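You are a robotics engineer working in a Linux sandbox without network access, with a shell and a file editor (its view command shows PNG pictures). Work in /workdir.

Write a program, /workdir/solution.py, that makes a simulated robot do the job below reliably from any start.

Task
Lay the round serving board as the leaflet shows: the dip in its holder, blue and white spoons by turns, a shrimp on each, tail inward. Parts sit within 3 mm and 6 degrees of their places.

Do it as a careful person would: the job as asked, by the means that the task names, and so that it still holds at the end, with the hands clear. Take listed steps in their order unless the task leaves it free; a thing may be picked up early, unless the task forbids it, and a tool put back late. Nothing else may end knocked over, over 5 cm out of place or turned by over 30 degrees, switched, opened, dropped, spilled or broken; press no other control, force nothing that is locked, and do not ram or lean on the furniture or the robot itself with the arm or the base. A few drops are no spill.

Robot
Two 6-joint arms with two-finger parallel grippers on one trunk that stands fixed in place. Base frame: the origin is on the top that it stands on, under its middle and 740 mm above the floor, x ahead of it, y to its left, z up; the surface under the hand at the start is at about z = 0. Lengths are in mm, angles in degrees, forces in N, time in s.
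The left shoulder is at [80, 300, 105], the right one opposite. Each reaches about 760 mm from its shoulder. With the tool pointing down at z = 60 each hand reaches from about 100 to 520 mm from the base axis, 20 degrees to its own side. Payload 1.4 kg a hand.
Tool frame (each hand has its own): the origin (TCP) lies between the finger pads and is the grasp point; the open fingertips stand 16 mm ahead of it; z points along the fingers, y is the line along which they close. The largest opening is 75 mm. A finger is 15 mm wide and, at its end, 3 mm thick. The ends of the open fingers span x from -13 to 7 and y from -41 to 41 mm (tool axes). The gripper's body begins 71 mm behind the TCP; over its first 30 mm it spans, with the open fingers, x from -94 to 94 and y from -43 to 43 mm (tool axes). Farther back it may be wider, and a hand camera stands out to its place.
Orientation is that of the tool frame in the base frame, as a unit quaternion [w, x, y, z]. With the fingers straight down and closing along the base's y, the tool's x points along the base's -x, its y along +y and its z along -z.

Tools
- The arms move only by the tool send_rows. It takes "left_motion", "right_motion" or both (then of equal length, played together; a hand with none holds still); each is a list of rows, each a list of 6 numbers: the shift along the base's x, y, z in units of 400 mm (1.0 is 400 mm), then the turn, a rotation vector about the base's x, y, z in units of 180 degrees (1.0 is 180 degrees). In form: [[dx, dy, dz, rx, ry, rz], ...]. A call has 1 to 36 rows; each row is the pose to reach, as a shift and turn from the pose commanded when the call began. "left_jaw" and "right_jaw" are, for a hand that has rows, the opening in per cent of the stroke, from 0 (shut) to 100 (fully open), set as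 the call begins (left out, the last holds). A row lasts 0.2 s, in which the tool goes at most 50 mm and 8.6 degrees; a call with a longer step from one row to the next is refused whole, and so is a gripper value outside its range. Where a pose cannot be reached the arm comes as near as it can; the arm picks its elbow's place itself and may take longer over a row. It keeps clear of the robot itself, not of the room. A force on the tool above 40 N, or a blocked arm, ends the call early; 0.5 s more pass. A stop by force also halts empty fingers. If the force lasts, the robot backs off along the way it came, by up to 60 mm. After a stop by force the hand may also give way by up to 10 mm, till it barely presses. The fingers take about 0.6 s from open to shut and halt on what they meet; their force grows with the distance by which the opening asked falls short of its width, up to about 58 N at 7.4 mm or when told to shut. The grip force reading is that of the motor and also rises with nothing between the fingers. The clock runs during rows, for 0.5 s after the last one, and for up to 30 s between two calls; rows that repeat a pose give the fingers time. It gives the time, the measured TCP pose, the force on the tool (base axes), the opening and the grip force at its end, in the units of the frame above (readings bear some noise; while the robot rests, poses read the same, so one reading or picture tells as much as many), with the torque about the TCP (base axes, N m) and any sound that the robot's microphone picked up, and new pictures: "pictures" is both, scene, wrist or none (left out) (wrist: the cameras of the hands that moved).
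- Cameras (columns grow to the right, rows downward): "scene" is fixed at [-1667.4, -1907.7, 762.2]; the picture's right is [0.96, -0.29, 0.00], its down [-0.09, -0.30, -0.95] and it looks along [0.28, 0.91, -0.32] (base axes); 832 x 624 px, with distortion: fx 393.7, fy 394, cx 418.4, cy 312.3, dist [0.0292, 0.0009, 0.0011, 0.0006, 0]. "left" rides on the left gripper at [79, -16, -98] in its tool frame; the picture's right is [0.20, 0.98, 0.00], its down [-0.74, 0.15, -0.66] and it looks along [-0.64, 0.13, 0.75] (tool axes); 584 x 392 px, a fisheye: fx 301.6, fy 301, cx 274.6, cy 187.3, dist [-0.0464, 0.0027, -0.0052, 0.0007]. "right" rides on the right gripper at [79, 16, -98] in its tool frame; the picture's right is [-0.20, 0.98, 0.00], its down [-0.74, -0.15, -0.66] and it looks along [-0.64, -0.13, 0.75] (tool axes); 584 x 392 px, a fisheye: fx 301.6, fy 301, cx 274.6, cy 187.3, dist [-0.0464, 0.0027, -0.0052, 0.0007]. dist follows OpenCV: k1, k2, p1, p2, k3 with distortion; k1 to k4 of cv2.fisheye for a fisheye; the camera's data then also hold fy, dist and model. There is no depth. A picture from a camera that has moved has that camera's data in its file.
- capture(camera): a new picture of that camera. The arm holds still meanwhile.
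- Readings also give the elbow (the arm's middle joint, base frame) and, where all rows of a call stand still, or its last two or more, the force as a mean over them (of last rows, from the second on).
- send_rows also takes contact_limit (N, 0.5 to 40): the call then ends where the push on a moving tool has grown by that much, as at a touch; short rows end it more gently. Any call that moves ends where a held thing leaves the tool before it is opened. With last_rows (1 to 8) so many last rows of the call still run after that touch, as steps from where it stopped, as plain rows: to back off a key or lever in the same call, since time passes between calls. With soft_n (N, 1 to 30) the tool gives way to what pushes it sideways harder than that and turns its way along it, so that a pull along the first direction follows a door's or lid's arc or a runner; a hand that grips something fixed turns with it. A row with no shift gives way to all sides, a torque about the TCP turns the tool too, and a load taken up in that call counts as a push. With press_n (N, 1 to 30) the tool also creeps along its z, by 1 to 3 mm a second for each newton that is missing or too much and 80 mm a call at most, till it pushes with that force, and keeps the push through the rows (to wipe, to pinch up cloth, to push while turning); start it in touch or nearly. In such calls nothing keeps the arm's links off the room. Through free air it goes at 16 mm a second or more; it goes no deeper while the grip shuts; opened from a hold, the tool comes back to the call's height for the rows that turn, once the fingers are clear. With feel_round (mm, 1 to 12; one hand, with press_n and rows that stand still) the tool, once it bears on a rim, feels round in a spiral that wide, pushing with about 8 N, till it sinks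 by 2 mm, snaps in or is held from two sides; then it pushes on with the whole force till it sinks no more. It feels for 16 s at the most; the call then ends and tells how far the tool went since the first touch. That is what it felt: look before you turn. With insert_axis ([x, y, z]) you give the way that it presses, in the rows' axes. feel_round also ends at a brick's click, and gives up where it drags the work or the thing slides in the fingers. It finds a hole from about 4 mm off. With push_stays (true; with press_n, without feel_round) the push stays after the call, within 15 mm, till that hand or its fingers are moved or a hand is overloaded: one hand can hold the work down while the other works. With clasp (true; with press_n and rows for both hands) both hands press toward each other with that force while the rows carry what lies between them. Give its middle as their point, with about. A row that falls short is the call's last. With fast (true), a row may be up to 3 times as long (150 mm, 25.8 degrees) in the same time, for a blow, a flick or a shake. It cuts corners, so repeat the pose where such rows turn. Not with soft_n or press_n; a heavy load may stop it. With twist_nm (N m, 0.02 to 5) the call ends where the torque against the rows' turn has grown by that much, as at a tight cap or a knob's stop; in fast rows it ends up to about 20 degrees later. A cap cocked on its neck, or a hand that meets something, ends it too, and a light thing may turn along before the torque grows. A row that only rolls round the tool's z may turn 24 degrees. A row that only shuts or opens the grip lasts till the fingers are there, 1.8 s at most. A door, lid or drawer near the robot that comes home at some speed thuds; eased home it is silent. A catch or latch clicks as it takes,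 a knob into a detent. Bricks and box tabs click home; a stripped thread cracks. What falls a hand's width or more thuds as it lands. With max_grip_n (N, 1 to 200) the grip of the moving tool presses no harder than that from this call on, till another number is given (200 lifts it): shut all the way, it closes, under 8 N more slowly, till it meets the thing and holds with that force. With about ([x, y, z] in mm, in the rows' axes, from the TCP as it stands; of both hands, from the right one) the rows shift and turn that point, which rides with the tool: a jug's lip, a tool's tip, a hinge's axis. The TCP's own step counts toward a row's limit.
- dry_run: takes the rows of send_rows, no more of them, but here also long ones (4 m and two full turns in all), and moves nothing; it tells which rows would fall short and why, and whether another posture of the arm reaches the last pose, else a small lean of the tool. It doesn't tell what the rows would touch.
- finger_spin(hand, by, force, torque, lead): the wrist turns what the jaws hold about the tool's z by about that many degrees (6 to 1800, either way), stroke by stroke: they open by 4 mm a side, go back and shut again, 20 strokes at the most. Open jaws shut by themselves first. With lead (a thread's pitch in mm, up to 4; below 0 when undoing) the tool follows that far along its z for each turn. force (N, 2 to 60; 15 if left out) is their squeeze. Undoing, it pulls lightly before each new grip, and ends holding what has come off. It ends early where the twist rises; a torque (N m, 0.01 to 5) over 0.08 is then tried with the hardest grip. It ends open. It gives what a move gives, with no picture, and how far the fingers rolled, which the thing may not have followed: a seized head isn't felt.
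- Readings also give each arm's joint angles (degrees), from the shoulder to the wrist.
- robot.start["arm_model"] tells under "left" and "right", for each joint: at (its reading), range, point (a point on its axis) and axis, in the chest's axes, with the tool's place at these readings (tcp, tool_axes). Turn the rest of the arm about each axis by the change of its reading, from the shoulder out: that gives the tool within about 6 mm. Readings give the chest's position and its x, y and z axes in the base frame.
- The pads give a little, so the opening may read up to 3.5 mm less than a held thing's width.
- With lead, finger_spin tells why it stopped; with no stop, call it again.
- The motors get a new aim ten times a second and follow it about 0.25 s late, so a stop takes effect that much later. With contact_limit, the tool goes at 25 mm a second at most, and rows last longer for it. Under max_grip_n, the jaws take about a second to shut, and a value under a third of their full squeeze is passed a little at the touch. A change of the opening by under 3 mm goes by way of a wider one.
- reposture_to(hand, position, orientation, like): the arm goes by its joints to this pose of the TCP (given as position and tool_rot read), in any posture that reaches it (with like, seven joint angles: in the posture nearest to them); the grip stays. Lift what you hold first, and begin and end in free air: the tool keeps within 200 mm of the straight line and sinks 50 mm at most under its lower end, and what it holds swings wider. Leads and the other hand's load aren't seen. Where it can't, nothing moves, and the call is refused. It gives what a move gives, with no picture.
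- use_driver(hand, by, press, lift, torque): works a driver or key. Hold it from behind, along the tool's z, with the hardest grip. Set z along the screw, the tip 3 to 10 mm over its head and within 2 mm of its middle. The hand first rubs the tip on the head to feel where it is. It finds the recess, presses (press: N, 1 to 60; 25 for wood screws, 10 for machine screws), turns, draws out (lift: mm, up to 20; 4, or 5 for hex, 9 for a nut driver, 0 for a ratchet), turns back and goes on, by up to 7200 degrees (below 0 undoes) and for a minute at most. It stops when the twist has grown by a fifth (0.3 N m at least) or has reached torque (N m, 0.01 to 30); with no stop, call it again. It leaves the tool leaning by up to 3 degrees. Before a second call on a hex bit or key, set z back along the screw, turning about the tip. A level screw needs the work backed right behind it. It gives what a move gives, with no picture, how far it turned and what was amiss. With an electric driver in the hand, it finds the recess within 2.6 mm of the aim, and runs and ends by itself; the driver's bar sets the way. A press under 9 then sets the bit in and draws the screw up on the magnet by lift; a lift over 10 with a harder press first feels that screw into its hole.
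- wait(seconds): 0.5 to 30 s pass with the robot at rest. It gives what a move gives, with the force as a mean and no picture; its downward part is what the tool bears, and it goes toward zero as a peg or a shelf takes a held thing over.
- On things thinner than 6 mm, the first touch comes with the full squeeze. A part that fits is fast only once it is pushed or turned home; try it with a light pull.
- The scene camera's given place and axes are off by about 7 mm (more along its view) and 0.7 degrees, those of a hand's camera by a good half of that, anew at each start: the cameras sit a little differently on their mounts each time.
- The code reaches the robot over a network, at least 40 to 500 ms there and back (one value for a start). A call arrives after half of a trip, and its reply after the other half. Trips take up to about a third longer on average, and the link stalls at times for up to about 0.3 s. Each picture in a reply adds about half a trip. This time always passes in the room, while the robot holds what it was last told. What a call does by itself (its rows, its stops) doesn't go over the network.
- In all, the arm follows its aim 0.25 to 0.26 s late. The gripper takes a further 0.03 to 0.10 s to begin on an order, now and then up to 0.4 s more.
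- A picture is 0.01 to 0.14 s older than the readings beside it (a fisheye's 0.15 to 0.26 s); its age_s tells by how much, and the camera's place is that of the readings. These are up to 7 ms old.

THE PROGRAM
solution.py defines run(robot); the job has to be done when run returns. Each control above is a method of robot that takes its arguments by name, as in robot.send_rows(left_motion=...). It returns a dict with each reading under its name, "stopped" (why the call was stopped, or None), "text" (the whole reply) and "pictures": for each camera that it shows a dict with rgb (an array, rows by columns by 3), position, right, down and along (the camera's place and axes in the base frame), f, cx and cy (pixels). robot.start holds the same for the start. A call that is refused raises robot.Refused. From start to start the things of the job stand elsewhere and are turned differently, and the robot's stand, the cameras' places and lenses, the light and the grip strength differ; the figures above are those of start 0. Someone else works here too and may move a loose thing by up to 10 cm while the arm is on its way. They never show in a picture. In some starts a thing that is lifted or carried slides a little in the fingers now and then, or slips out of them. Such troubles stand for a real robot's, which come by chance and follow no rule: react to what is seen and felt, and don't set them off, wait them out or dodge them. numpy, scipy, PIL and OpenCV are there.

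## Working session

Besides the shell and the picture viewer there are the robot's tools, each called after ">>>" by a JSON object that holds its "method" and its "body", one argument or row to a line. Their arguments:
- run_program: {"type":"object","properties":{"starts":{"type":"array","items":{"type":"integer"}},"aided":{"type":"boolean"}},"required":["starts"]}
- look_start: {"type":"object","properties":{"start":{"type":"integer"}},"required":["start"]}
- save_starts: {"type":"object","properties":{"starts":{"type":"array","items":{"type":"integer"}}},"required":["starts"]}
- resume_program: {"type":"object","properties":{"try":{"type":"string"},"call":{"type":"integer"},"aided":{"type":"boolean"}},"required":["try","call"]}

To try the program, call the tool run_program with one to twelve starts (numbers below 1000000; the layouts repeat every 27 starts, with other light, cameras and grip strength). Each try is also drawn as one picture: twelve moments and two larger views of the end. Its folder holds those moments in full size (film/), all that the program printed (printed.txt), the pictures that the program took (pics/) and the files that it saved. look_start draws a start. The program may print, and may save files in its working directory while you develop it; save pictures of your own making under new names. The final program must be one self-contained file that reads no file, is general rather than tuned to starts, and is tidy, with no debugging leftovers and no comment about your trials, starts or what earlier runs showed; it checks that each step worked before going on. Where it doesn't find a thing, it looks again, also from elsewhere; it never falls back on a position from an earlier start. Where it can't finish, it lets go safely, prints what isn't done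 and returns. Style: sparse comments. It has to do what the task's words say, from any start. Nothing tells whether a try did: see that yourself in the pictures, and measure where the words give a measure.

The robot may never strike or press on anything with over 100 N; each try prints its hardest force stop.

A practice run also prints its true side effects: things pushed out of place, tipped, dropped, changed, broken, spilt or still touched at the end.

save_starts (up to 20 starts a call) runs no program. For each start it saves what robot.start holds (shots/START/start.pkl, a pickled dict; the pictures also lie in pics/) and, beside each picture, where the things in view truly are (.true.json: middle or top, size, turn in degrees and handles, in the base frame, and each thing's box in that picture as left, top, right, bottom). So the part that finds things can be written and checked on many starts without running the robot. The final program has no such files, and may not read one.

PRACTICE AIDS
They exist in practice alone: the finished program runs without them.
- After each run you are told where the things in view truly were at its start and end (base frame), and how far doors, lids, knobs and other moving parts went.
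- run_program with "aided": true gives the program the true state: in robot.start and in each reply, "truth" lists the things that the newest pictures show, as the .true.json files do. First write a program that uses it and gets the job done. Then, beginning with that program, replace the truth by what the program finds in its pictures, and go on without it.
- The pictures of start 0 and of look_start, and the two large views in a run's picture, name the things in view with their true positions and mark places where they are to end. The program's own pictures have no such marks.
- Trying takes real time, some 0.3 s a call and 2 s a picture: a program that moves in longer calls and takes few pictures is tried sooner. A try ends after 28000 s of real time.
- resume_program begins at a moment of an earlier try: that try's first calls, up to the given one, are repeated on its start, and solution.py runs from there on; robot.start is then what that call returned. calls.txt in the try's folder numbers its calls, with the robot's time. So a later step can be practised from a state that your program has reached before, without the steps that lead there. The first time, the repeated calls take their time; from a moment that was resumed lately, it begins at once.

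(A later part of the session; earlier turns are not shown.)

```bash
cd /workdir; cat src/80_job.py | head -520
```

```text
# The job

NEAR_BOARD = np.array([2, 2, 1.2, .15, .15, .7])
IN_FINGERS = np.array([1, .3, 1, .3, 1, 1])
SPOON_RIM = SEAT_FLOOR + 19.5
FOOT_ROOM = 59.0
# Offsets, along and across the fingers, that are tried where a part stands on a rim.
FEELERS = [(0, 0), (-1.6, 0), (1.6, 0), (0, 1.5), (0, -1.5), (-3.2, 0), (3.2, 0)]


def seat_pose(kind, seat):
    """A part's place, in the frame of the board."""
    if kind in ROUND:
        return shift(z=SEAT_FLOOR + 11 * (kind == "dip"))
    return turn(2, 60 * seat) @ shift(SEAT_RING, 0, SEAT_FLOOR + 23.5 * (kind == "shrimp"))


def miss_of(kind, pose, target):
    if kind in ROUND:
        target = target @ turn(2, yaw_of(pose) - yaw_of(target))
    return between(pose, target)


class Job(Scene):
    def __init__(self, robot):
        super().__init__(robot)
        self.mishaps = (Trouble, robot.Refused, ValueError)
        self.arm, self.posture, self.first_blue = self.arms[0], None, 0
        self.load = self.held = self.source = self.seat = None
        self.tries, self.draws, self.patience, self.in_doubt = 0, 0, 25, False
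        self.missed, self.redone = [], []

    # Planning

    def goal(self, kind, seat):
        return self.board.pose @ seat_pose(kind, seat)

    def vacant(self, kind):
        seats = range(1 if kind in ROUND else 6)
        if "spoon" in kind:
            seats = seats[(self.first_blue + (kind == "white spoon")) % 2::2]
        return [seat for seat in seats if all(part.seat != seat for part in self.of(kind))]

    def loose(self, kind):
        return [part for part in self.of(kind) if part.seat is None]

    def beneath(self, pose):
        return [part for part in self.parts if apart(part.pose, pose) < 15]

    def efforts(self, kind, pose, opening, askew=False):
        """The cost of holding a part at this pose, for each arm and grip."""
        space = self.space(*self.beneath(pose))
        grips, awkward = grasps(kind, askew)
        return np.array([stances(space, arm, kind, pose, grips, opening)[1] for arm in self.arms]) + awkward / 2

    def transfers(self, kind, parts, seats):
        """The cost of a transfer in one go, for each part, seat, arm and grip."""
        take = np.array([self.efforts(kind, upright(part), gape(kind)) for part in parts])
        return take[:, None] + [self.efforts(kind, self.goal(kind, seat), WIDTH[kind] + 8) for seat in seats]

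    def choose_colours(self):
        """Picks the seats for the blue spoons."""
        costs = [np.minimum(self.transfers(kind, self.of(kind), range(6)).min((2, 3)), 30)
                 if self.of(kind) else np.zeros((1, 6)) for kind in ("blue spoon", "white spoon")]
        self.first_blue = min((0, 1), key=lambda first: sum(
            cost[linear_sum_assignment(cost)].sum() for cost in (costs[0][:, first::2], costs[1][:, 1 - first::2])))

    def plan(self, kind):
        """The next part to move, its seat, and the arm, grip and opening to take it with."""
        parts, seats = self.loose(kind), self.vacant(kind)
        costs = self.transfers(kind, parts, seats)
        ways = np.array([[apart(part.pose, self.goal(kind, seat)) for seat in seats] for part in parts])
        best = np.minimum(costs.min((2, 3)), 30) + np.sqrt(ways) / 5
        i, j = min(zip(*linear_sum_assignment(best)), key=lambda pair: (
            apart(parts[pair[0]].pose, self.board.pose) > BOARD_RADIUS, best[pair]))
        note('plan', kind, parts[i].pose[:3, 3], 'seat', seats[j], costs[i, j].min(1))
        if costs[i, j].min() < np.inf:
            a, g = np.unravel_index(costs[i, j].argmin(), costs.shape[2:])
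            return parts[i], seats[j], self.arms[a], grasps(kind)[0][g], gape(kind)
        for askew in (False, True):
            options = []
            for arm, cost in zip(self.arms, self.efforts(kind, upright(parts[i]), gape(kind, askew), askew)):
                at = np.argsort(cost)[:min(8, np.isfinite(cost).sum())]
                if len(at):
                    options += [(*relay, arm) for relay in self.relays(parts[i], seats[j], arm, grasps(kind, askew)[0][at], cost[at])]
            if options:
                _, _, grip, arm = min(options, key=lambda option: option[0])
                return parts[i], seats[j], arm, grip, gape(kind, askew)
        raise Trouble(f"no hand can take the {kind}")

    def relays(self, part, seat, arm, grips, costs):
        """Free spots where the arm can put the part down, to be taken anew: cost, pose, grip."""
        kind, space = part.kind, self.space(part)
        x, y, heading = np.random.default_rng(0).uniform((30, -480, 0), (540, 480, 360), (6000, 3)).T
        poses = shift(x, y + arm.foot[1, 3], REST_HEIGHT.get(kind, 0)) @ turn(2, heading)
        points = apply(poses, skin(kind)[::12])
        i, j = np.moveaxis(np.round((points - TABLE[0, 0]) / CELL).astype(int), -1, 0)[:2]
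        free = cv2.erode(self.bare, np.ones((7, 7)))[i, j].min(1) > .5
        free[free] = space.tree.query(points[free], distance_upper_bound=20)[0].min(1) > 18
        onward = self.efforts(kind, self.goal(kind, seat), WIDTH[kind] + 8) + grasps(kind)[1] / 2
        options = []
        for pose in poses[free][:1200]:
            first = stances(space, arm, kind, pose, grips, gape(kind))[1] + costs
            if first.min() < np.inf:
                cost = min((stances(space, taker, kind, pose, grasps(kind)[0][put < np.inf], gape(kind))[1]
                            + put[put < np.inf]).min(initial=np.inf) for taker, put in zip(self.arms, onward))
                if cost < np.inf:
                    options.append((first.min() + cost + apart(pose, part.pose) / 300, pose, grips[first.argmin()]))
            if len(options) == 20:
                break
        return options

    def elbow_room(self, pose):
        """How far the spoons on a board at this pose keep from the axes of the arms' feet."""
        spoons = apply(pose @ seat_pose("blue spoon", np.arange(6)), skin("blue spoon"))
        return min(norm((spoons - arm.base()[:3, 3])[..., :2], axis=2).min() for arm in self.arms)

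    def make_room(self):
        """Draws the empty board a little away from an arm's foot, by its middle hollow."""
        board, space = self.board, self.space(self.board)
        arm = self.arm = self.nearest(board.middle)

        def cost(move):
            pose = shift(*move) @ board.pose
            spare = space.tree.query(apply(pose, board.points))[0].min()
            return norm(move) + 3 * max(FOOT_ROOM + 6 - self.elbow_room(pose), 0) + max(6 - spare, 0)

        move = min(lathe([(length, 0) for length in range(6, 34, 3)]), key=cost)
        headings = bearing(move[1], move[0]) + np.array([-105, -90, -75, 75, 90, 105])
        tools = shift(*board.pose[:2, 3], SEAT_FLOOR + 1.5 + FINGERTIP) @ turn(2, headings) @ DOWN
        tool = tools[effort(space, arm, tools, 4, 6).argmin()]
        note('make room', self.elbow_room(board.pose), move, arm.solve(tool), effort(space, arm, tools, 4, 6), board)
        self.travel(arm, arm.solve(raised(arm, tool)), opening=4)
        arm.glide(tool)
        note(' down', between(arm.tool(), tool))
        self.in_doubt = True
        for _ in range(4):
            left = norm(move) + 18 - unit(move) @ (arm.tool() - tool)[:3, 3]
            note(' left', left, between(arm.tool(), tool))
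            if left > 2:
                beyond = unit(move) @ (arm.tool(arm.aim) - tool)[:3, 3] + min(left, 10 if _ else 60)
                arm.glide(shift(*unit(move) * beyond) @ tool)
        arm.glide(tool)
        lift(arm)
        board.move(shift(*move) @ board.pose)
        self.follow_board(self.look_at(arm, board.middle, 260, 4))
        note(' room', self.elbow_room(board.pose), board.pose[:3, 3], yaw_of(board.pose), board)
        self.in_doubt = False

    # Taking

    def forget(self, part):
        self.parts.remove(part)
        self.missed.append((part.kind, part.middle * (1, 1, 0) + (0, 0, 15)))
        self.unseat(part)

    def unseat(self, part):
        part.seat, part.hidden_below = None, -np.inf
        if part in self.board.riders:
            self.board.riders.remove(part)

    def look_past(self, part):
        """A view of the part, in which what stands over it is hidden."""
        view = self.look(self.arm)
        for other in self.parts:
            if other.middle[2] > part.middle[2] + 5 and apart(other.pose, part.pose) < 150:
                view.hide(other)
        return view

    def locate(self, part, home, views):
        """Corrects the pose of a lying part by a new picture."""
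        views.append(self.look_past(part))
        before = part.pose
        play = spread(part, 5, 1.5, .2, 4)
        if part.kind == "shrimp":
            track(views[:2], part, home, play + 20 * np.eye(6)[3], (10, 5, 3, 2))
            if abs(roll_of(part.pose) - roll_of(home)) > 5:
                home = part.pose
        score = agreement(track(views, part, home, play, (10, 5, 3, 2)), part)
        if score < .55 and len(views) > 1:
            del views[:-1]
            score = agreement(track(views, part, home, play, (14, 8, 4, 2)), part)
        note(' locate', len(views), score, between(before, part.pose), part)
        if score < .4:
            part.pose = home
            self.forget(part)
            raise Astray(f"the {part.kind} is not where it was")

    def fetch(self, part, arm, grip, opening):
        kind, self.arm = part.kind, arm
        tool = stances(self.space(*self.beneath(part.pose)), arm, kind, upright(part), grip[None], opening)[0][0]
        home = tool @ inv(grip) if kind in ROUND else part.pose
        views, self.posture = [], arm.solve(tool)
        note(' fetch', arm.side, Rotation.from_matrix((grip @ DOWN)[:3, :3]).as_euler('ZXY', degrees=True), arm.solve(tool))
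        self.travel(arm, arm.solve(raised(arm, tool)), opening=opening)
        self.locate(part, home, views)
        for rise, tolerance in ((25, (3.5, 3.5, 8, 4)), (0, (2, 1.1 if kind == "shrimp" else 2, 1.3, 2.5))):
            arm.glide(raised(arm, upright(part) @ grip, rise))
            for attempt in itertools.count():
                self.locate(part, home, views)
                miss = between(arm.tool() @ inv(grip), raised(arm, upright(part) @ grip, rise) @ inv(grip))
                note('  miss', rise, miss)
                errors = np.abs([norm(miss[:2]), miss[:3] @ tool[:3, 1], miss[2], norm(miss[3:])]) / tolerance
                if (errors < 1 + attempt / 7 * np.array([1, 2, attempt / 2, 1])).all():
                    break
                if attempt == 7:
                    self.forget(part)
                    raise Trouble(f"the fingers do not get to the {kind}")
                arm.correct(inv(grip), miss)
        arm.set_jaws(0, max_grip_n=4.5 if kind == "shrimp" else 20)
        self.unseat(part)
        self.load, self.held, self.source, self.tries = part, inv(arm.tool()) @ part.pose, arm.tool(), 0
        view = self.look_past(part)
        play = np.r_[.7, spread(part, 3, .3, .7, 4)[1:]]
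        sights = adjust([view], {part: play}, (10, 5, 3, 2), slack=RIGID)
        self.held = inv(view.tool) @ part.pose
        note(' closed', arm.opening, agreement(sights, part), between(np.eye(4), grip @ self.held), part)
        self.check_grip()
        lift(arm, DEPTH[kind])
        self.gauge()

    def check_grip(self):
        if self.arm.opening < WIDTH[self.load.kind] / 2:
            part, self.load = self.load, None
            part.pose = self.arm.tool() @ self.held
            self.forget(part)
            raise Astray(f"the {part.kind} is not in the fingers")

    def gauge(self):
        """Measures the part in the fingers. Returns the view of all else."""
        part, view = self.load, self.look(self.arm)
        self.check_grip()
        part.pose = expected = view.tool @ self.held
        steady = agreement(view.sights([part], 2), part)

        def fit(sag, swing):
            part.pose = shift(z=-sag) @ view.tool @ shift(z=8) @ turn(1, swing) @ shift(z=-8) @ self.held
            sights = adjust([view], {part: spread(part, 1.5, 2.5, 5, 1.5) * IN_FINGERS}, (10, 5, 3, 2), slack=RIGID)
            return sum(s.quality * s.share for s in sights), agreement(sights, part), inv(view.tool) @ part.pose

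        _, score, held = fit(0, 0)
        enough = max(steady + .15, .5)
        if max(score, steady) < .5:
            fits = [fit(sag, swing) for sag in (0, 5) for swing in range(-60, 61, 10)]
            (_, score, held), enough = max(fits, key=lambda fit: fit[0]), max(steady + .2, .65)
        note(' gauge', self.arm.opening, steady, score, 'TAKEN' * bool(score > enough), between(expected, view.tool @ held))
        if score > enough:
            self.held = held
        part.pose = view.tool @ self.held
        view.hide(part)
        return view

    # Setting down

    def carry(self, tool):
        """Takes the load to above this pose of the tool."""
        arm, self.posture = self.arm, self.arm.solve(tool)
        self.travel(arm, arm.solve(raised(arm, tool)), [self.load], apply(self.held, skin(self.load.kind)[::10]))

    def put_back(self):
        """Sets the load down where it was taken or, if there is no way there, below where it is."""
        arm, part = self.arm, self.load
        note(' put back')
        with contextlib.suppress(*self.mishaps):
            self.carry(self.source)
        below, points = self.space(part).tree, apply(arm.tool() @ self.held, skin(part.kind))
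        drops = np.arange(0, max(points[:, 2].min(), 1))
        drop = next((drop for drop in drops if below.query(points - (0, 0, drop))[0].min() < 2), drops[-1])
        with contextlib.suppress(*self.mishaps):
            arm.glide(shift(z=-drop) @ arm.tool())
        part.pose = arm.tool() @ self.held
        self.forget(part)
        self.release()

    def deliver(self):
        """Takes the load to its seat or, where this grip won't do for that, to a free spot."""
        arm, part, seat = self.arm, self.load, self.seat
        kind, grip = part.kind, inv(self.held)[None]
        target = self.goal(kind, seat)
        tool, cost = stances(self.space(part, *self.beneath(target)), arm, kind, target, grip, arm.opening + 4)
        self.tries += 1
        if self.in_doubt or self.tries > 5:
            return self.put_back()
        if cost[0] == np.inf or arm.opening > WIDTH[kind] + 2 or self.tries > 3:
            relays = self.relays(part, seat, arm, grip, 0)
            if not relays:
                return self.put_back()
            seat, target = None, min(relays, key=lambda relay: relay[0])[1]
            tool, _ = stances(self.space(part), arm, kind, target, grip, arm.opening + 4)
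        note(' deliver', seat, target[:3, 3], arm.solve(tool[0]))
        self.carry(tool[0])
        # The arm's own errors at this posture are put on a copy of the board.
        board, views = copy.deepcopy(self.board), []
        place = inv(board.pose) @ target
        support = next((thing for thing in board.riders if apart(thing.pose, target) < 15), None)

        def miss(share=1.0):
            views.append(self.gauge())
            if seat is not None:
                sights = track(views, board, self.board.pose, NEAR_BOARD)
                note('  board', agreement(sights, board), agreement(sights, *board.riders), [(round(float(s.share), 2), round(float(s.quality), 2)) for s in sights if s.thing is support], between(self.board.pose, board.pose), (part, board))
                gone = [s for s in sights if s.thing is support and s.share > .25 and s.quality < .25]
                if len(views) == 1 and (gone or agreement(sights, board, *board.riders) < .25):
                    self.in_doubt = True
                    raise Trouble("the board is not as it was")
            aim = board.pose @ place
            if support is not None:
                aim = shift(*share * (support.pose - aim)[:2, 3]) @ aim
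            if kind == "shrimp" and seat is not None:
                # The fingers open above the spoon's rim, lest they jam in its bowl.
                tips = apply(place @ inv(self.held), finger_shape(arm.opening + 4)[0][1] * [[(1, 1, 1)], [(1, -1, 1)]])
                aim = shift(z=max(.8, SPOON_RIM + 4 - tips[..., 2].min())) @ aim
            return miss_of(kind, part.pose, aim)

        try:
            self.lower(miss, 0 if seat is None else DEPTH[kind], 6 if seat is None else 1)
        finally:
            part.hidden_below = -np.inf
        part.pose = level(part.pose, target[2, 3])
        self.release()
        if seat is not None:
            part.hidden_below = place[2, 3] + DEPTH[kind] if DEPTH[kind] else -np.inf
            view = self.look(arm)
            seen = copy.deepcopy(view.free)
            view.hide(part)
            track(views[:1] + [view], board, self.board.pose, NEAR_BOARD)
            view.free, view.slack = seen, np.zeros(6)
            view.update()
            part.pose = board.pose @ level(inv(board.pose) @ part.pose, place[2, 3])
            score = agreement(adjust([view], {part: spread(part, 1, .3, .3, 3)}, (6, 3, 2), slack=RIGID), part)
            note(' set', score, miss_of(kind, board.pose @ place, part.pose), (part, board))
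            part.pose, part.seat = self.board.pose @ inv(board.pose) @ part.pose, seat
            self.board.riders.append(part)
            self.in_doubt = score < .55

    def lower(self, miss, depth, ease):
        """Lines the load up above its hollow and lowers it in short steps, measuring after each."""
        arm, part = self.arm, self.load
        for along, across in FEELERS:
            offset = np.r_[arm.tool()[:2, :2] @ (along, across), 0, 0, 0, 0]
            step = miss()
            floor = part.pose[2, 3] + step[2]
            part.hidden_below = floor + depth if depth else -np.inf
            arm.glide(nudge(part.pose, step + offset + np.eye(6)[2] * (depth + 5)) @ inv(self.held))
            asked = last = np.inf
            for attempt in range(18):
                step = miss(np.interp(last, (6, 16), (.4, 1))) + offset
                aside, height = norm(step[:2]), -step[2]
                note('  miss', step)
                if aside > 10 or norm(step[3:]) > 8:
                    raise Astray(f"the {part.kind} has slid in the fingers")
                stalled = asked < -1 and last - height < -asked / 4
                error = max(aside / .7, abs(step[5]) / 1.2) / (ease + (attempt / 10)**2)
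                if (height < 1.2 or stalled and height < 3.2) and error < (2 if depth else 1):
                    return
                if stalled and height >= 3.2 and depth:
                    break
                if error > 1.3 and height > depth - 1 and depth:
                    step[2] += depth + 2
                step[2] = max(step[2], -7)
                asked, last = step[2], height
                arm.correct(self.held, step)
            else:
                if height < 3.2:
                    return
                break
        raise Trouble(f"the {part.kind} does not go into its place")

    def release(self):
        arm, self.load = self.arm, None
        width = arm.opening
        arm.set_jaws(width + 7)
        if arm.opening < width + 4.5:
            note(' jam', arm.opening)
            arm.set_jaws((arm.opening + width) / 2)
            arm.glide(raised(arm, arm.tool(), 5))
        arm.set_jaws(width + 16)
        lift(arm)

    # Checking

    def fault(self, part):
        """How badly a seated part lies; over 1, it is laid anew."""
        goal, centre = self.goal(part.kind, part.seat), inv(part.pose) @ np.r_[part.middle, 1]
        miss = miss_of(part.kind, goal @ shift(centre[0]), part.pose @ shift(centre[0]))
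        if part.kind in ROUND:
            return norm(miss[:2]) / 4
        return max(norm(miss[:2]) / (2.3 if part.kind == "shrimp" else 2.6), abs(miss[5]) / 4.2)

    def inspect(self):
        """Looks at the board from several sides. Parts that sit badly count as loose again."""
        board, home = self.board, self.board.pose
        arm = min(self.arms, key=lambda arm: apart(arm.foot, home) - 120 * (arm is self.arm))
        views = self.look_at(arm, board.middle, 230, 4)
        score = try_out(views, board, lying(board), (8, 4, 2))
        note('inspect board', score, between(home, board.pose))
        if score < .5:
            return self.follow_board(views)
        if abs(between(home, board.pose)[5]) < 1.2:
            # Covered hollows tell little of how the board is turned.
            board.move(shift(*board.pose[:2, 3]) @ turn(2, yaw_of(home)))
        for part in board.riders:
            if sum(view.clearness(part.middle, 40) for view in views) < .6:
                views += self.look_at(self.nearest(part.middle), part.middle, 210, 2)
        still = np.r_[NEAR_BOARD[:5], .15]
        seated = adjust(views, {board: still} | {part: spread(part, 3, .3, .5, 5) for part in board.riders}, (8, 5, 3, 2))
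        twin = copy.deepcopy(board)
        free = adjust(views, {twin: still} | {part: spread(part, 3, 3, 6, 5) for part in twin.riders}, (8, 5, 3, 2))
        grades = [(part, agreement(seated, part), agreement(free, other), inv(twin.pose) @ other.pose)
                  for part, other in zip(board.riders, twin.riders)]
        board.move(level(board.pose, 0))
        self.in_doubt = False
        for part, score, free_score, free_pose in grades:
            height = seat_pose(part.kind, part.seat)[2, 3]
            part.pose = level(part.pose, height)
            fault = self.fault(part)
            askew = tilt_of(free_pose) > 5 or free_pose[2, 3] > height + 2.5
            if askew and free_score > score + (-.02 if part.kind == "shrimp" else .08):
                part.pose, fault = board.pose @ free_pose, 1.4
            note('inspect', part.kind, part.seat, score, free_score, 'free', free_pose[2, 3] - height, tilt_of(free_pose), 'fault', fault, -miss_of(part.kind, inv(self.goal(part.kind, part.seat)) @ part.pose, np.eye(4))[[0, 1, 5]], (part, board))
            if max(score, free_score) < .45:
                self.forget(part)
            elif fault > 1 + .15 * self.redone.count((part.kind, part.seat)):
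                self.redone.append((part.kind, part.seat))
                self.unseat(part)

    def back_off(self):
        for arm in self.arms:
            if arm.tool()[2, 3] < 100:
                with contextlib.suppress(*self.mishaps):
                    if self.load is None and arm.opening < 15:
                        arm.set_jaws(30)
                    lift(arm)

    def due(self):
        return next((kind for kind in PARTS if self.vacant(kind)), None)

    def step(self):
        kind, self.posture = self.due(), None
        if self.load is not None:
            self.check_grip()
            self.deliver()
            self.in_doubt |= self.due() != kind
        elif self.in_doubt:
            self.inspect()
        elif self.missed:
            self.search(*self.missed.pop(), [])
        elif self.draws < 3 and not self.board.riders and self.elbow_room(self.board.pose) < FOOT_ROOM:
            self.draws += 1
            self.make_room()
        elif self.loose(kind):
            if kind == "blue spoon" and not any("spoon" in part.kind for part in self.board.riders):
                self.choose_colours()
            part, self.seat, arm, grip, opening = self.plan(kind)
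            self.fetch(part, arm, grip, opening)
        else:
            self.search(kind, self.board.middle, [])
            if not self.loose(kind):
                self.patience -= 6
                raise Astray(f"a {kind} is not to be seen")

    def work(self):
        self.survey()
        while self.patience > 0 and (self.in_doubt or self.due()):
            self.patience -= .1
            try:
                self.step()
            except self.mishaps as trouble:
                note('TROUBLE', repr(trouble))
                self.patience -= 1
                if self.posture is not None and not isinstance(trouble, Astray):
                    self.arm.snags.append(self.posture)
                self.back_off()

    def finish(self):
        if self.load is not None:
            with contextlib.suppress(*self.mishaps):
                self.put_back()
        self.back_off()
        with contextlib.suppress(*self.mishaps):
            self.travel(self.arm, parked(self.arm), opening=STROKE)
        for kind in PARTS:
            if self.vacant(kind):
                print(f"Not done: {len(self.vacant(kind))} x {kind} not in place.")
        if self.in_doubt:
            print("Not done: the last check of the board.")


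def run(robot):
    job = Job(robot)
    try:
        job.work()
    except job.mishaps as trouble:
        print(f"Stopped: {trouble}.")
    finally:
        job.finish()
```

```bash
cd /workdir; cat src/10_geometry.py src/20_kinematics.py src/30_arm.py src/40_shapes.py
```

```text
"""Lays the round serving board: holder, dip, blue spoons, white spoons, shrimps.

The arms first look over the table and calibrate themselves on what they see. Each part is then
found by its outline, carried level, measured in the fingers, set down and checked.
Lengths are in mm, angles in degrees; a pose is a 4 x 4 matrix.
"""
import contextlib
import copy
import functools
import itertools

import cv2
import numpy as np
from scipy.ndimage import gaussian_filter1d
from scipy.optimize import least_squares, linear_sum_assignment
from scipy.spatial import ConvexHull, cKDTree
from scipy.spatial.transform import Rotation

norm = np.linalg.norm
inv = np.linalg.inv
RANDOM = np.random.default_rng(0)


class Trouble(Exception):
    """A step did not work out."""


class Astray(Trouble):
    """A thing is not where it was taken to be."""


# Geometry

def turn(axis, angle):
    a = np.radians(angle)
    i, j = (axis + 1) % 3, (axis + 2) % 3
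    pose = np.tile(np.eye(4), np.shape(a) + (1, 1))
    pose[..., i, i] = pose[..., j, j] = np.cos(a)
    pose[..., j, i] = np.sin(a)
    pose[..., i, j] = -np.sin(a)
    return pose


def shift(x=0.0, y=0.0, z=0.0):
    pose = np.tile(np.eye(4), np.broadcast(x, y, z).shape + (1, 1))
    pose[..., 0, 3], pose[..., 1, 3], pose[..., 2, 3] = x, y, z
    return pose


def frame(rotation, position):
    pose = shift(*position)
    pose[:3, :3] = rotation.as_matrix()
    return pose


def apply(pose, points):
    return np.asarray(points) @ np.swapaxes(pose[..., :3, :3], -1, -2) + pose[..., None, :3, 3]


def nudge(pose, step):
    """The pose shifted by step[:3] and turned about its own origin by step[3:], in outer axes."""
    moved = pose.copy()
    moved[:3, :3] = cv2.Rodrigues(np.radians(np.asarray(step[3:], float)))[0] @ pose[:3, :3]
    moved[:3, 3] += step[:3]
    return moved


def between(a, b):
    """The step that nudges pose a to pose b."""
    spin = Rotation.from_matrix(b[:3, :3] @ a[:3, :3].T).as_rotvec(degrees=True)
    return np.r_[b[:3, 3] - a[:3, 3], spin]


def wrap(angle, period=360):
    return (angle + period / 2) % period - period / 2


def bearing(y, x):
    return np.degrees(np.arctan2(y, x))


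def yaw_of(pose):
    return bearing(pose[..., 1, 0], pose[..., 0, 0])


def tilt_of(pose):
    return np.degrees(np.arccos(np.clip(pose[..., 2, 2], -1, 1)))


def roll_of(pose):
    return bearing(pose[2, 1], pose[2, 2])


def level(pose, height):
    return shift(*pose[:2, 3], height) @ turn(2, yaw_of(pose))


def unit(v):
    return v / (norm(v, axis=-1, keepdims=True) + 1e-12)


def apart(a, b):
    return norm(a[:2, 3] - b[:2, 3])


# Kinematics, in the frame of an arm's foot at shoulder height

UPPER, FORE, FORE_RISE, WRIST, CRANK, HAND = 264.0, 245.0, 60.0, 74.0, 44.0, 166.3
JOINT_MIN = np.array([-148, -88, -88, -88, -88, -118.0])
JOINT_MAX = np.array([148, 118, 85, 88, 88, 118.0])
DOWN = turn(1, 180)
STROKE = 75.0


def links(q):
    """Poses of upper arm, forearm, wrist and tool."""
    q = np.moveaxis(np.asarray(q, float), -1, 0)
    upper = turn(2, q[0]) @ shift(20) @ turn(1, q[1])
    fore = upper @ shift(z=UPPER) @ turn(1, q[2])
    wrist = fore @ shift(FORE, 0, FORE_RISE) @ turn(1, q[3])
    roll = wrist @ shift(WRIST) @ turn(2, q[4]) @ turn(0, q[5])
    return upper, fore, wrist, roll @ (shift(HAND, 0, -CRANK) @ turn(1, 90))


def wrist_centre(tool):
    return tool[..., :3, 3] - CRANK * tool[..., :3, 0] - HAND * tool[..., :3, 2]


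def joints_for(tool):
    """Joint angles for tool poses, NaN beyond reach."""
    w = wrist_centre(tool)
    swing = bearing(w[..., 1], w[..., 0])
    m = turn(2, -swing) @ tool @ turn(1, -90)
    pitch = np.arctan2(-m[..., 2, 0], m[..., 0, 0])
    r = np.hypot(w[..., 0], w[..., 1]) - 20 - WRIST * np.cos(pitch)
    z = w[..., 2] + WRIST * np.sin(pitch)
    fore, span = np.hypot(FORE, FORE_RISE), np.hypot(r, z)
    with np.errstate(invalid="ignore"):
        lean = np.arccos((UPPER**2 + span**2 - fore**2) / (2 * UPPER * span))
        bend = np.arccos((span**2 - UPPER**2 - fore**2) / (2 * UPPER * fore))
    shoulder = bearing(r, z) - np.degrees(lean)
    elbow = np.degrees(bend) - bearing(FORE, FORE_RISE)
    side = np.degrees(np.arcsin(np.clip(m[..., 1, 0], -1, 1)))
    roll = bearing(-m[..., 1, 2], m[..., 1, 1])
    return np.stack([swing, shoulder, elbow, np.degrees(pitch) - shoulder - elbow, side, roll], -1)


def joint_room(q):
    """Degrees left to the nearest joint stop or to a stretched elbow."""
    room = np.minimum(q - JOINT_MIN, JOINT_MAX - q).min(-1)
    return np.nan_to_num(np.minimum(room, q[..., 2] + 66), nan=-90)


def to_polar(tool):
    """Wrist bearing and radius, tool height, tool yaw against the arm, tool pitch and roll."""
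    w = wrist_centre(tool)
    swing = bearing(w[1], w[0])
    yaw, pitch, roll = Rotation.from_matrix((tool @ DOWN)[:3, :3]).as_euler("ZYX", degrees=True)
    return np.array([swing, np.hypot(w[0], w[1]), tool[2, 3], wrap(yaw - swing), pitch, roll])


def from_polar(polar):
    swing, radius, height, yaw, pitch, roll = np.moveaxis(polar, -1, 0)
    tool = turn(2, swing + yaw) @ turn(1, pitch) @ turn(0, roll) @ DOWN
    w = wrist_centre(tool)
    a = np.radians(swing)
    return shift(radius * np.cos(a) - w[..., 0], radius * np.sin(a) - w[..., 1], height) @ tool


def beads(a, b, count):
    """Balls (x, y, z, radius) strung from a to b."""
    return np.linspace(a, b, count)


UPPER_BALLS = beads((0, 0, 0, 38), (0, 0, UPPER, 36), 12)
FORE_BALLS = np.vstack([[(25, 0, 30, 42)], beads((60, 0, 60, 36), (FORE, 0, 60, 34), 7)])
WRIST_BALLS = np.array([(37, 0, 0, 33), (40, 0, 40, 26), (74, 0, 45, 31), (74, 0, 72, 33)])


def hand_balls(opening, sign):
    finger = np.vstack([
        beads((-5, 1.3, 10.5, 2.5), (4, 1.3, 10.5, 2.5), 3),
        beads((-12, 2, 3, 3), (4, 2, 3, 3), 4),
        beads((-22, 3.5, -9, 4), (3, 3.5, -9, 4), 4),
        beads((-32, 6, -23, 6), (1, 6, -23, 6), 4),
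        beads((-48, 10, -40, 9), (-1, 10, -40, 9), 4),
        beads((-87, 14, -63, 12), (-3, 14, -63, 12), 6)]) + (0, opening / 2, 0, 0)
    side = np.vstack([finger, beads((-80, 30, -82, 15), (-8, 30, -82, 15), 4)])
    return np.vstack([side, side * (1, -1, 1, 1),
                      beads((-44, 0, -105, 32), (-44, 0, -HAND, 32), 3),
                      beads((0, 0, -125, 9), (60, -12 * sign, -116, 9), 4),
                      [(87, -17 * sign, -108, 21)]])


# One arm: its readings, its calibration and its moves

# Calibration: joint zeros (6), camera mount (6), foot shift (3), foot tilt (2) and the lens
# (focal length, its excess in y, centre (2), distortion).
CAL_MEAN = np.array([.2, .5, -.1, 0, 0, 0, 0, 0, 0, -.1, -.1, .1, 0, 0, -2.4, .1, -.85, -.45, -.3, .85, -.4, 0])
CAL_SPREAD = np.array([.5, .4, .45, 2.4, 2, 2.4, .3, .3, .3, .2, .2, .2, 9, 3, 2.6, .25, .4, .5, .2, .6, .6, .002])
TIP = shift(0, .3, 1.3)
BACKLASH = np.array([.15, .02, 0, .03, .07, .06])
FRICTION = np.array([.28, .55, .52, .42, .45, .37])


class Arm:
    def __init__(self, robot, side):
        self.robot, self.side = robot, side
        self.sign = s = 1 if side == "left" else -1
        self.foot = shift(60, 300 * s, 105)
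        axes = [[.2034 * s, -.7385, -.6428], [.9791, .1534 * s, .1334 * s], [0, -.6565, .7543]]
        self.mount = frame(Rotation.from_matrix(axes), (78.5, -16.3 * s, -99.8))
        self.grey = np.full(3, 80, np.float32)
        self.cal = CAL_MEAN.copy()
        self.play, self.trim, self.drag = np.zeros((3, 6))
        self.q, self.snags = None, []
        self.read(robot.start)
        self.aim = self.q.copy()

    def read(self, reply, path=()):
        s, side = self.sign, self.side
        a = reply[side + "_joint angles"]
        direct = np.array([-s * a[0], a[1], a[3] - 90, a[4], s * (a[5] - 90), -s * a[6]])
        probe = links(direct + np.vstack([np.zeros(6), .1 * np.eye(6)]))[3][:, :3, 3]
        slope = (probe[1:] - probe[0]) / .1
        miss = reply[side + "_position"] - self.foot[:3, 3] - probe[0]
        q = direct + np.linalg.solve(slope @ slope.T + 12 * np.eye(6), slope @ miss)
        if self.q is not None:
            link = self.q + self.play
            for row in path:
                passed = np.clip(link, row - BACKLASH, row + BACKLASH)
                link = np.where(abs(row - q) > 1.2, passed, link)
            self.play = np.clip(link - q, -BACKLASH, BACKLASH)
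        self.q = q
        self.opening = reply[side + "_gripper_width"]

    def base(self, cal=None):
        cal = self.cal if cal is None else cal
        return nudge(self.foot, np.r_[cal[12:17], 0])

    def camera_mount(self, cal=None):
        return nudge(np.eye(4), (self.cal if cal is None else cal)[6:12]) @ self.mount

    def bias(self, q, cal=None):
        """True minus read joint angles: zero offsets and droop."""
        bias = np.zeros(np.shape(q)) + (self.cal if cal is None else cal)[:6]
        pitch = np.radians(q[..., 1:4].sum(-1))
        bias[..., 1] += .24 * np.sin(np.radians(q[..., 1]))
        bias[..., 3] += .6 * np.cos(pitch)
        bias[..., 4] -= .36 * np.sin(np.radians(q[..., 4])) * np.sin(pitch)
        return bias

    def tool(self, q=None, cal=None):
        """The true pose of the tool at these (or the present) readings."""
        q = self.q + self.play if q is None else q
        return self.base(cal) @ links(q + self.bias(q, cal))[3] @ TIP

    def solve(self, tool):
        q = joints_for(inv(self.base()) @ tool @ inv(TIP))
        return q - self.bias(q - self.cal[:6])

    def balls(self, q, opening):
        """Centres and radii of the balls that cover upper arm, forearm, wrist and hand."""
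        groups = UPPER_BALLS, FORE_BALLS, WRIST_BALLS, hand_balls(opening, self.sign)
        poses = [self.base() @ link for link in links(q + self.bias(q))]
        poses[3] = poses[3] @ TIP
        return [(apply(pose, group[:, :3]), group[:, 3]) for pose, group in zip(poses, groups)]

    def rows(self, path):
        poses = links(np.vstack([self.aim, path]))[3]
        return [(between(poses[0], pose) / np.repeat([400, 180], 3)).tolist() for pose in poses[1:]]

    def friction(self):
        return FRICTION + np.eye(6)[1] * .6 * np.sin(np.radians(max(self.q[1], -20)))

    def glide(self, *tools):
        """Goes straight from pose to pose, each joint's aim ahead of it by its friction."""
        legs = zip([self.tool(self.q), *tools], tools)
        path = self.solve(np.array([nudge(a, k / 11 * between(a, b)) for a, b in legs for k in range(1, 12)]))
        if joint_room(path).min() < -1.5:
            raise Trouble(f"the {self.side} arm is too short")
        rows = paced(np.vstack([self.q, path]), .35)
        ahead = rows + self.friction() * np.clip((rows - np.vstack([self.q, rows[:-1]])) / .1, -1, 1)
        self.trim, self.drag = np.zeros((2, 6))
        drive({self: np.clip([*ahead, ahead[-1], rows[-1]], JOINT_MIN, JOINT_MAX)})

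    def correct(self, held, miss):
        """Nudges the frame held, chiefly by the wrist. What a joint falls short adds to its next aim."""
        poses = self.tool(self.q + .1 * np.eye(7, 6, -1)) @ held
        slope = np.stack([between(poses[0], pose) for pose in poses[1:]], 1) / .1
        scale, ease = np.array([.3, .3, .5, .9, .9, .5]), np.array([.15, .5, .2, .7, .7, 1.5])
        gain = slope * ease / scale[:, None]
        step = ease * np.linalg.solve(gain.T @ gain + np.eye(6), gain.T @ (miss / scale))
        step /= max(1, abs(step).max() / 2.5)
        wish, sense = self.q + step, step / (abs(step) + .12)
        drive({self: np.clip([wish + self.trim + sense * (self.friction() + self.drag)] * 3, JOINT_MIN, JOINT_MAX)})
        self.trim = np.clip(self.trim + .35 * (wish - self.q), -.8, .8)
        self.drag = np.clip(self.drag + .4 * sense * (wish - self.q), -.8 * self.friction(), .3)

    def set_jaws(self, opening, **options):
        drive({self: [self.aim] * 2}, opening, **options)


def paced(path, pace=1.0):
    """Rows along a dense joint path, short enough for the robot, and eased at both ends."""
    tool, step, swing = links(path)[3], 42 * pace, 7.8 * pace
    cosine = (np.einsum("nij,nij->n", tool[1:, :3, :3], tool[:-1, :3, :3]) - 1) / 2
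    cost = np.max([norm(np.diff(tool[:, :3, 3], axis=0), axis=1) / step,
                   np.degrees(np.arccos(np.clip(cosine, -1, 1))) / swing,
                   abs(np.diff(path, axis=0)).max(1) / (1.3 * swing)], 0)
    run = np.r_[0, np.cumsum(cost + 1e-9)]
    total = run[-1]
    marks = [total]
    if total > .8:
        marks = np.r_[np.linspace(.4, total - .3, int(np.ceil(total - .7)) + 1), total]
    return np.stack([np.interp(marks, run, joint) for joint in path.T], 1)


def drive(paths, opening=None, **options):
    """Sends joint paths ({arm: rows}) and returns the last reply. Raises Trouble on a stop."""
    count = max(len(path) for path in paths.values())
    pictures = options.pop("pictures", "none")
    for begin in range(0, count, 36):
        index = np.arange(begin, min(begin + 36, count))
        parts = {arm: np.asarray(path)[np.minimum(index, len(path) - 1)]
                 for arm, path in paths.items()}
        for arm, part in parts.items():
            options[arm.side + "_motion"] = arm.rows(part)
            if opening is not None and begin == 0:
                options[arm.side + "_jaw"] = float(np.clip(100 * opening / STROKE, 0, 100))
            else:
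                options.pop(arm.side + "_jaw", None)
        reply = arm.robot.send_rows(pictures=pictures if begin + 36 >= count else "none", **options)
        amiss = reply["stopped"]
        for arm, part in parts.items():
            before = arm.q
            arm.read(reply, () if reply["stopped"] else part)
            arm.aim = arm.q.copy() if reply["stopped"] else part[-1].copy()
            if "out of reach" in reply["text"] and abs(arm.aim - arm.q).max() > 1.2:
                arm.aim = arm.q + FRICTION * np.clip(arm.q - before, -1, 1)
                amiss = f"the {arm.side} arm fell short"
        if amiss:
            raise Trouble(amiss)
    return reply


# The things: convex pieces, each with the colour that it shows at its outline

BOARD_RADIUS, BOARD_TOP, SEAT_RING, SEAT_FLOOR = 135.0, 23.0, 98.0, 17.0


def ring(a, b, z, count=36):
    t = np.linspace(0, 2 * np.pi, count, endpoint=False)
    return np.stack([a * np.cos(t), b * np.sin(t), np.full(count, z)], 1)


def lathe(profile, stretch=1.0, count=36):
    return np.vstack([ring(stretch * r, r, z, count) for r, z in profile])


def roll_shape(sections):
    return np.vstack([ring(r, .93 * r, x, 20)[:, [2, 0, 1]] + (0, 0, z) for x, r, z in sections])


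def corners(xs, ys, zs):
    return np.array(list(itertools.product(xs, ys, zs)), float)


def spoon_shape(colour):
    bowl = np.vstack([ring(*size) for size in (
        (33, 21.9, 19.5), (33.2, 22, 18.3), (31.1, 20.2, 10.8), (27.6, 17.5, 6.8), (22, 13.2, 0))])
    handle = [corners([x], [-y, y], [z - 2.1, z]) for x, y, z in (
        (31, 7.7, 17.7), (42, 6.9, 24.9), (52, 6.7, 30.3), (62, 7.3, 33),
        (72, 8.2, 34), (81, 8.2, 32.9), (84.8, 3.2, 33.2))]
    return [(colour, bowl)] + [(colour, np.vstack(pair)) for pair in zip(handle, handle[1:])]


def shrimp_shape():
    body = roll_shape([(-22, 11.1, 0), (-16, 13.5, 0), (16, 13.3, 0), (22, 10.8, 0)])
    neck = roll_shape([(-21, 7.9, -.4), (-35, 3.5, 6.9)])
    fin = np.array([(x, y, 6.7 - .49 * (x + 35) + z) for z in (-.8, .8) for x, y in (
        (-34, 0), (-35, 3.1), (-41, 7.8), (-46.1, 8.9), (-49.2, 6), (-47.7, 0))])
    return [("crust", body), ("flesh", neck), ("tail", fin), ("tail", fin * (1, -1, 1))]


def finger_shape(opening):
    cuts = [np.vstack([corners([x0], [y, y0], [z]), corners([x1], [y, y1], [z])])
            for z, x0, x1, y, y0, y1 in (
                (13.05, -3.8, 3.8, 0, 2, 2), (12.05, -7.1, 6.3, 0, 2.6, 2.6),
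                (-13.15, -28.7, 5.6, .7, 6.7, 7.4), (-55.15, -66.3, 6, 3.5, 22, 24.5),
                (-72, -100, 7, 3.5, 24, 27))]
    return [("black", (np.vstack(piece) + (0, opening / 2, 0)) * (1, side, 1))
            for side in (-1, 1) for piece in (cuts[:3], cuts[2:])]


def rim(a, b, z, poses=np.eye(4)):
    """Points on the edge of a hollow, and directions along it."""
    along = ring(-b, -a, 0) @ turn(2, 90)[:3, :3] @ np.swapaxes(poses[..., :3, :3], -1, -2)
    return np.c_[apply(poses, ring(a, b, z)).reshape(-1, 3), along.reshape(-1, 3)]


RIMS = {
    "board": ("wood", np.vstack([rim(23.5, 23.5, BOARD_TOP),
                                 rim(23.35, 14.5, BOARD_TOP, turn(2, 60 * np.arange(6)) @ shift(SEAT_RING))])),
    "holder": ("lip", rim(25.5, 25.5, 27.8)),
    "dip": ("white", rim(21.65, 21.65, 41)),
}
SHAPES = {
    "board": [("wood", lathe([(134.7, BOARD_TOP - 1.15), (134.7, 0)], count=120))],
    "leaflet": [("white", np.vstack([corners([-6, 190], [-220, 220], [0]), corners([184], [-220, 220], [265])]))],
    "holder": [("copper", lathe([(28.7, 27.8), (28.1, 7)])), ("copper", lathe([(21, 7), (21, .8)]))],
    "dip": [("white", lathe([(24.3, 41), (24.1, 1.4)]))],
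    "blue spoon": spoon_shape("blue"),
    "white spoon": spoon_shape("white"),
    "shrimp": shrimp_shape(),
}
PARTS = {"holder": 1, "dip": 1, "blue spoon": 3, "white spoon": 3, "shrimp": 6}
REST_HEIGHT = {"shrimp": 13.5}
ROUND = ("holder", "dip")


@functools.cache
def skin(kind):
    """Points that cover a thing's surface."""
    step = {"board": 7.0, "leaflet": 12.0}.get(kind, 4.0)
    cover = []
    for _, points in SHAPES[kind]:
        grid = corners(*(np.arange(lo, hi + step, step) for lo, hi in zip(points.min(0), points.max(0))))
        faces = ConvexHull(points).equations
        depth = grid @ faces[:, :3].T + faces[:, 3]
        near = abs(depth.max(1)) <= step / 2
        cover += [points, (grid - depth.max(1)[:, None] * faces[depth.argmax(1), :3])[near]]
    return np.vstack(cover)


class Thing:
    def __init__(self, kind, pose, shape=None):
        self.kind, self.pose = kind, pose
        self.shape = shape or SHAPES[kind]
        self.points = np.vstack([points for _, points in self.shape])
        self.hidden_below = BOARD_TOP - 3 if kind == "board" else -np.inf
        self.seat, self.riders = None, []

    def move(self, pose):
        for rider in self.riders:
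            rider.pose = pose @ inv(self.pose) @ rider.pose
        self.pose = pose

    @property
    def middle(self):
        return apply(self.pose, [(self.points.min(0) + self.points.max(0)) / 2])[0]
```

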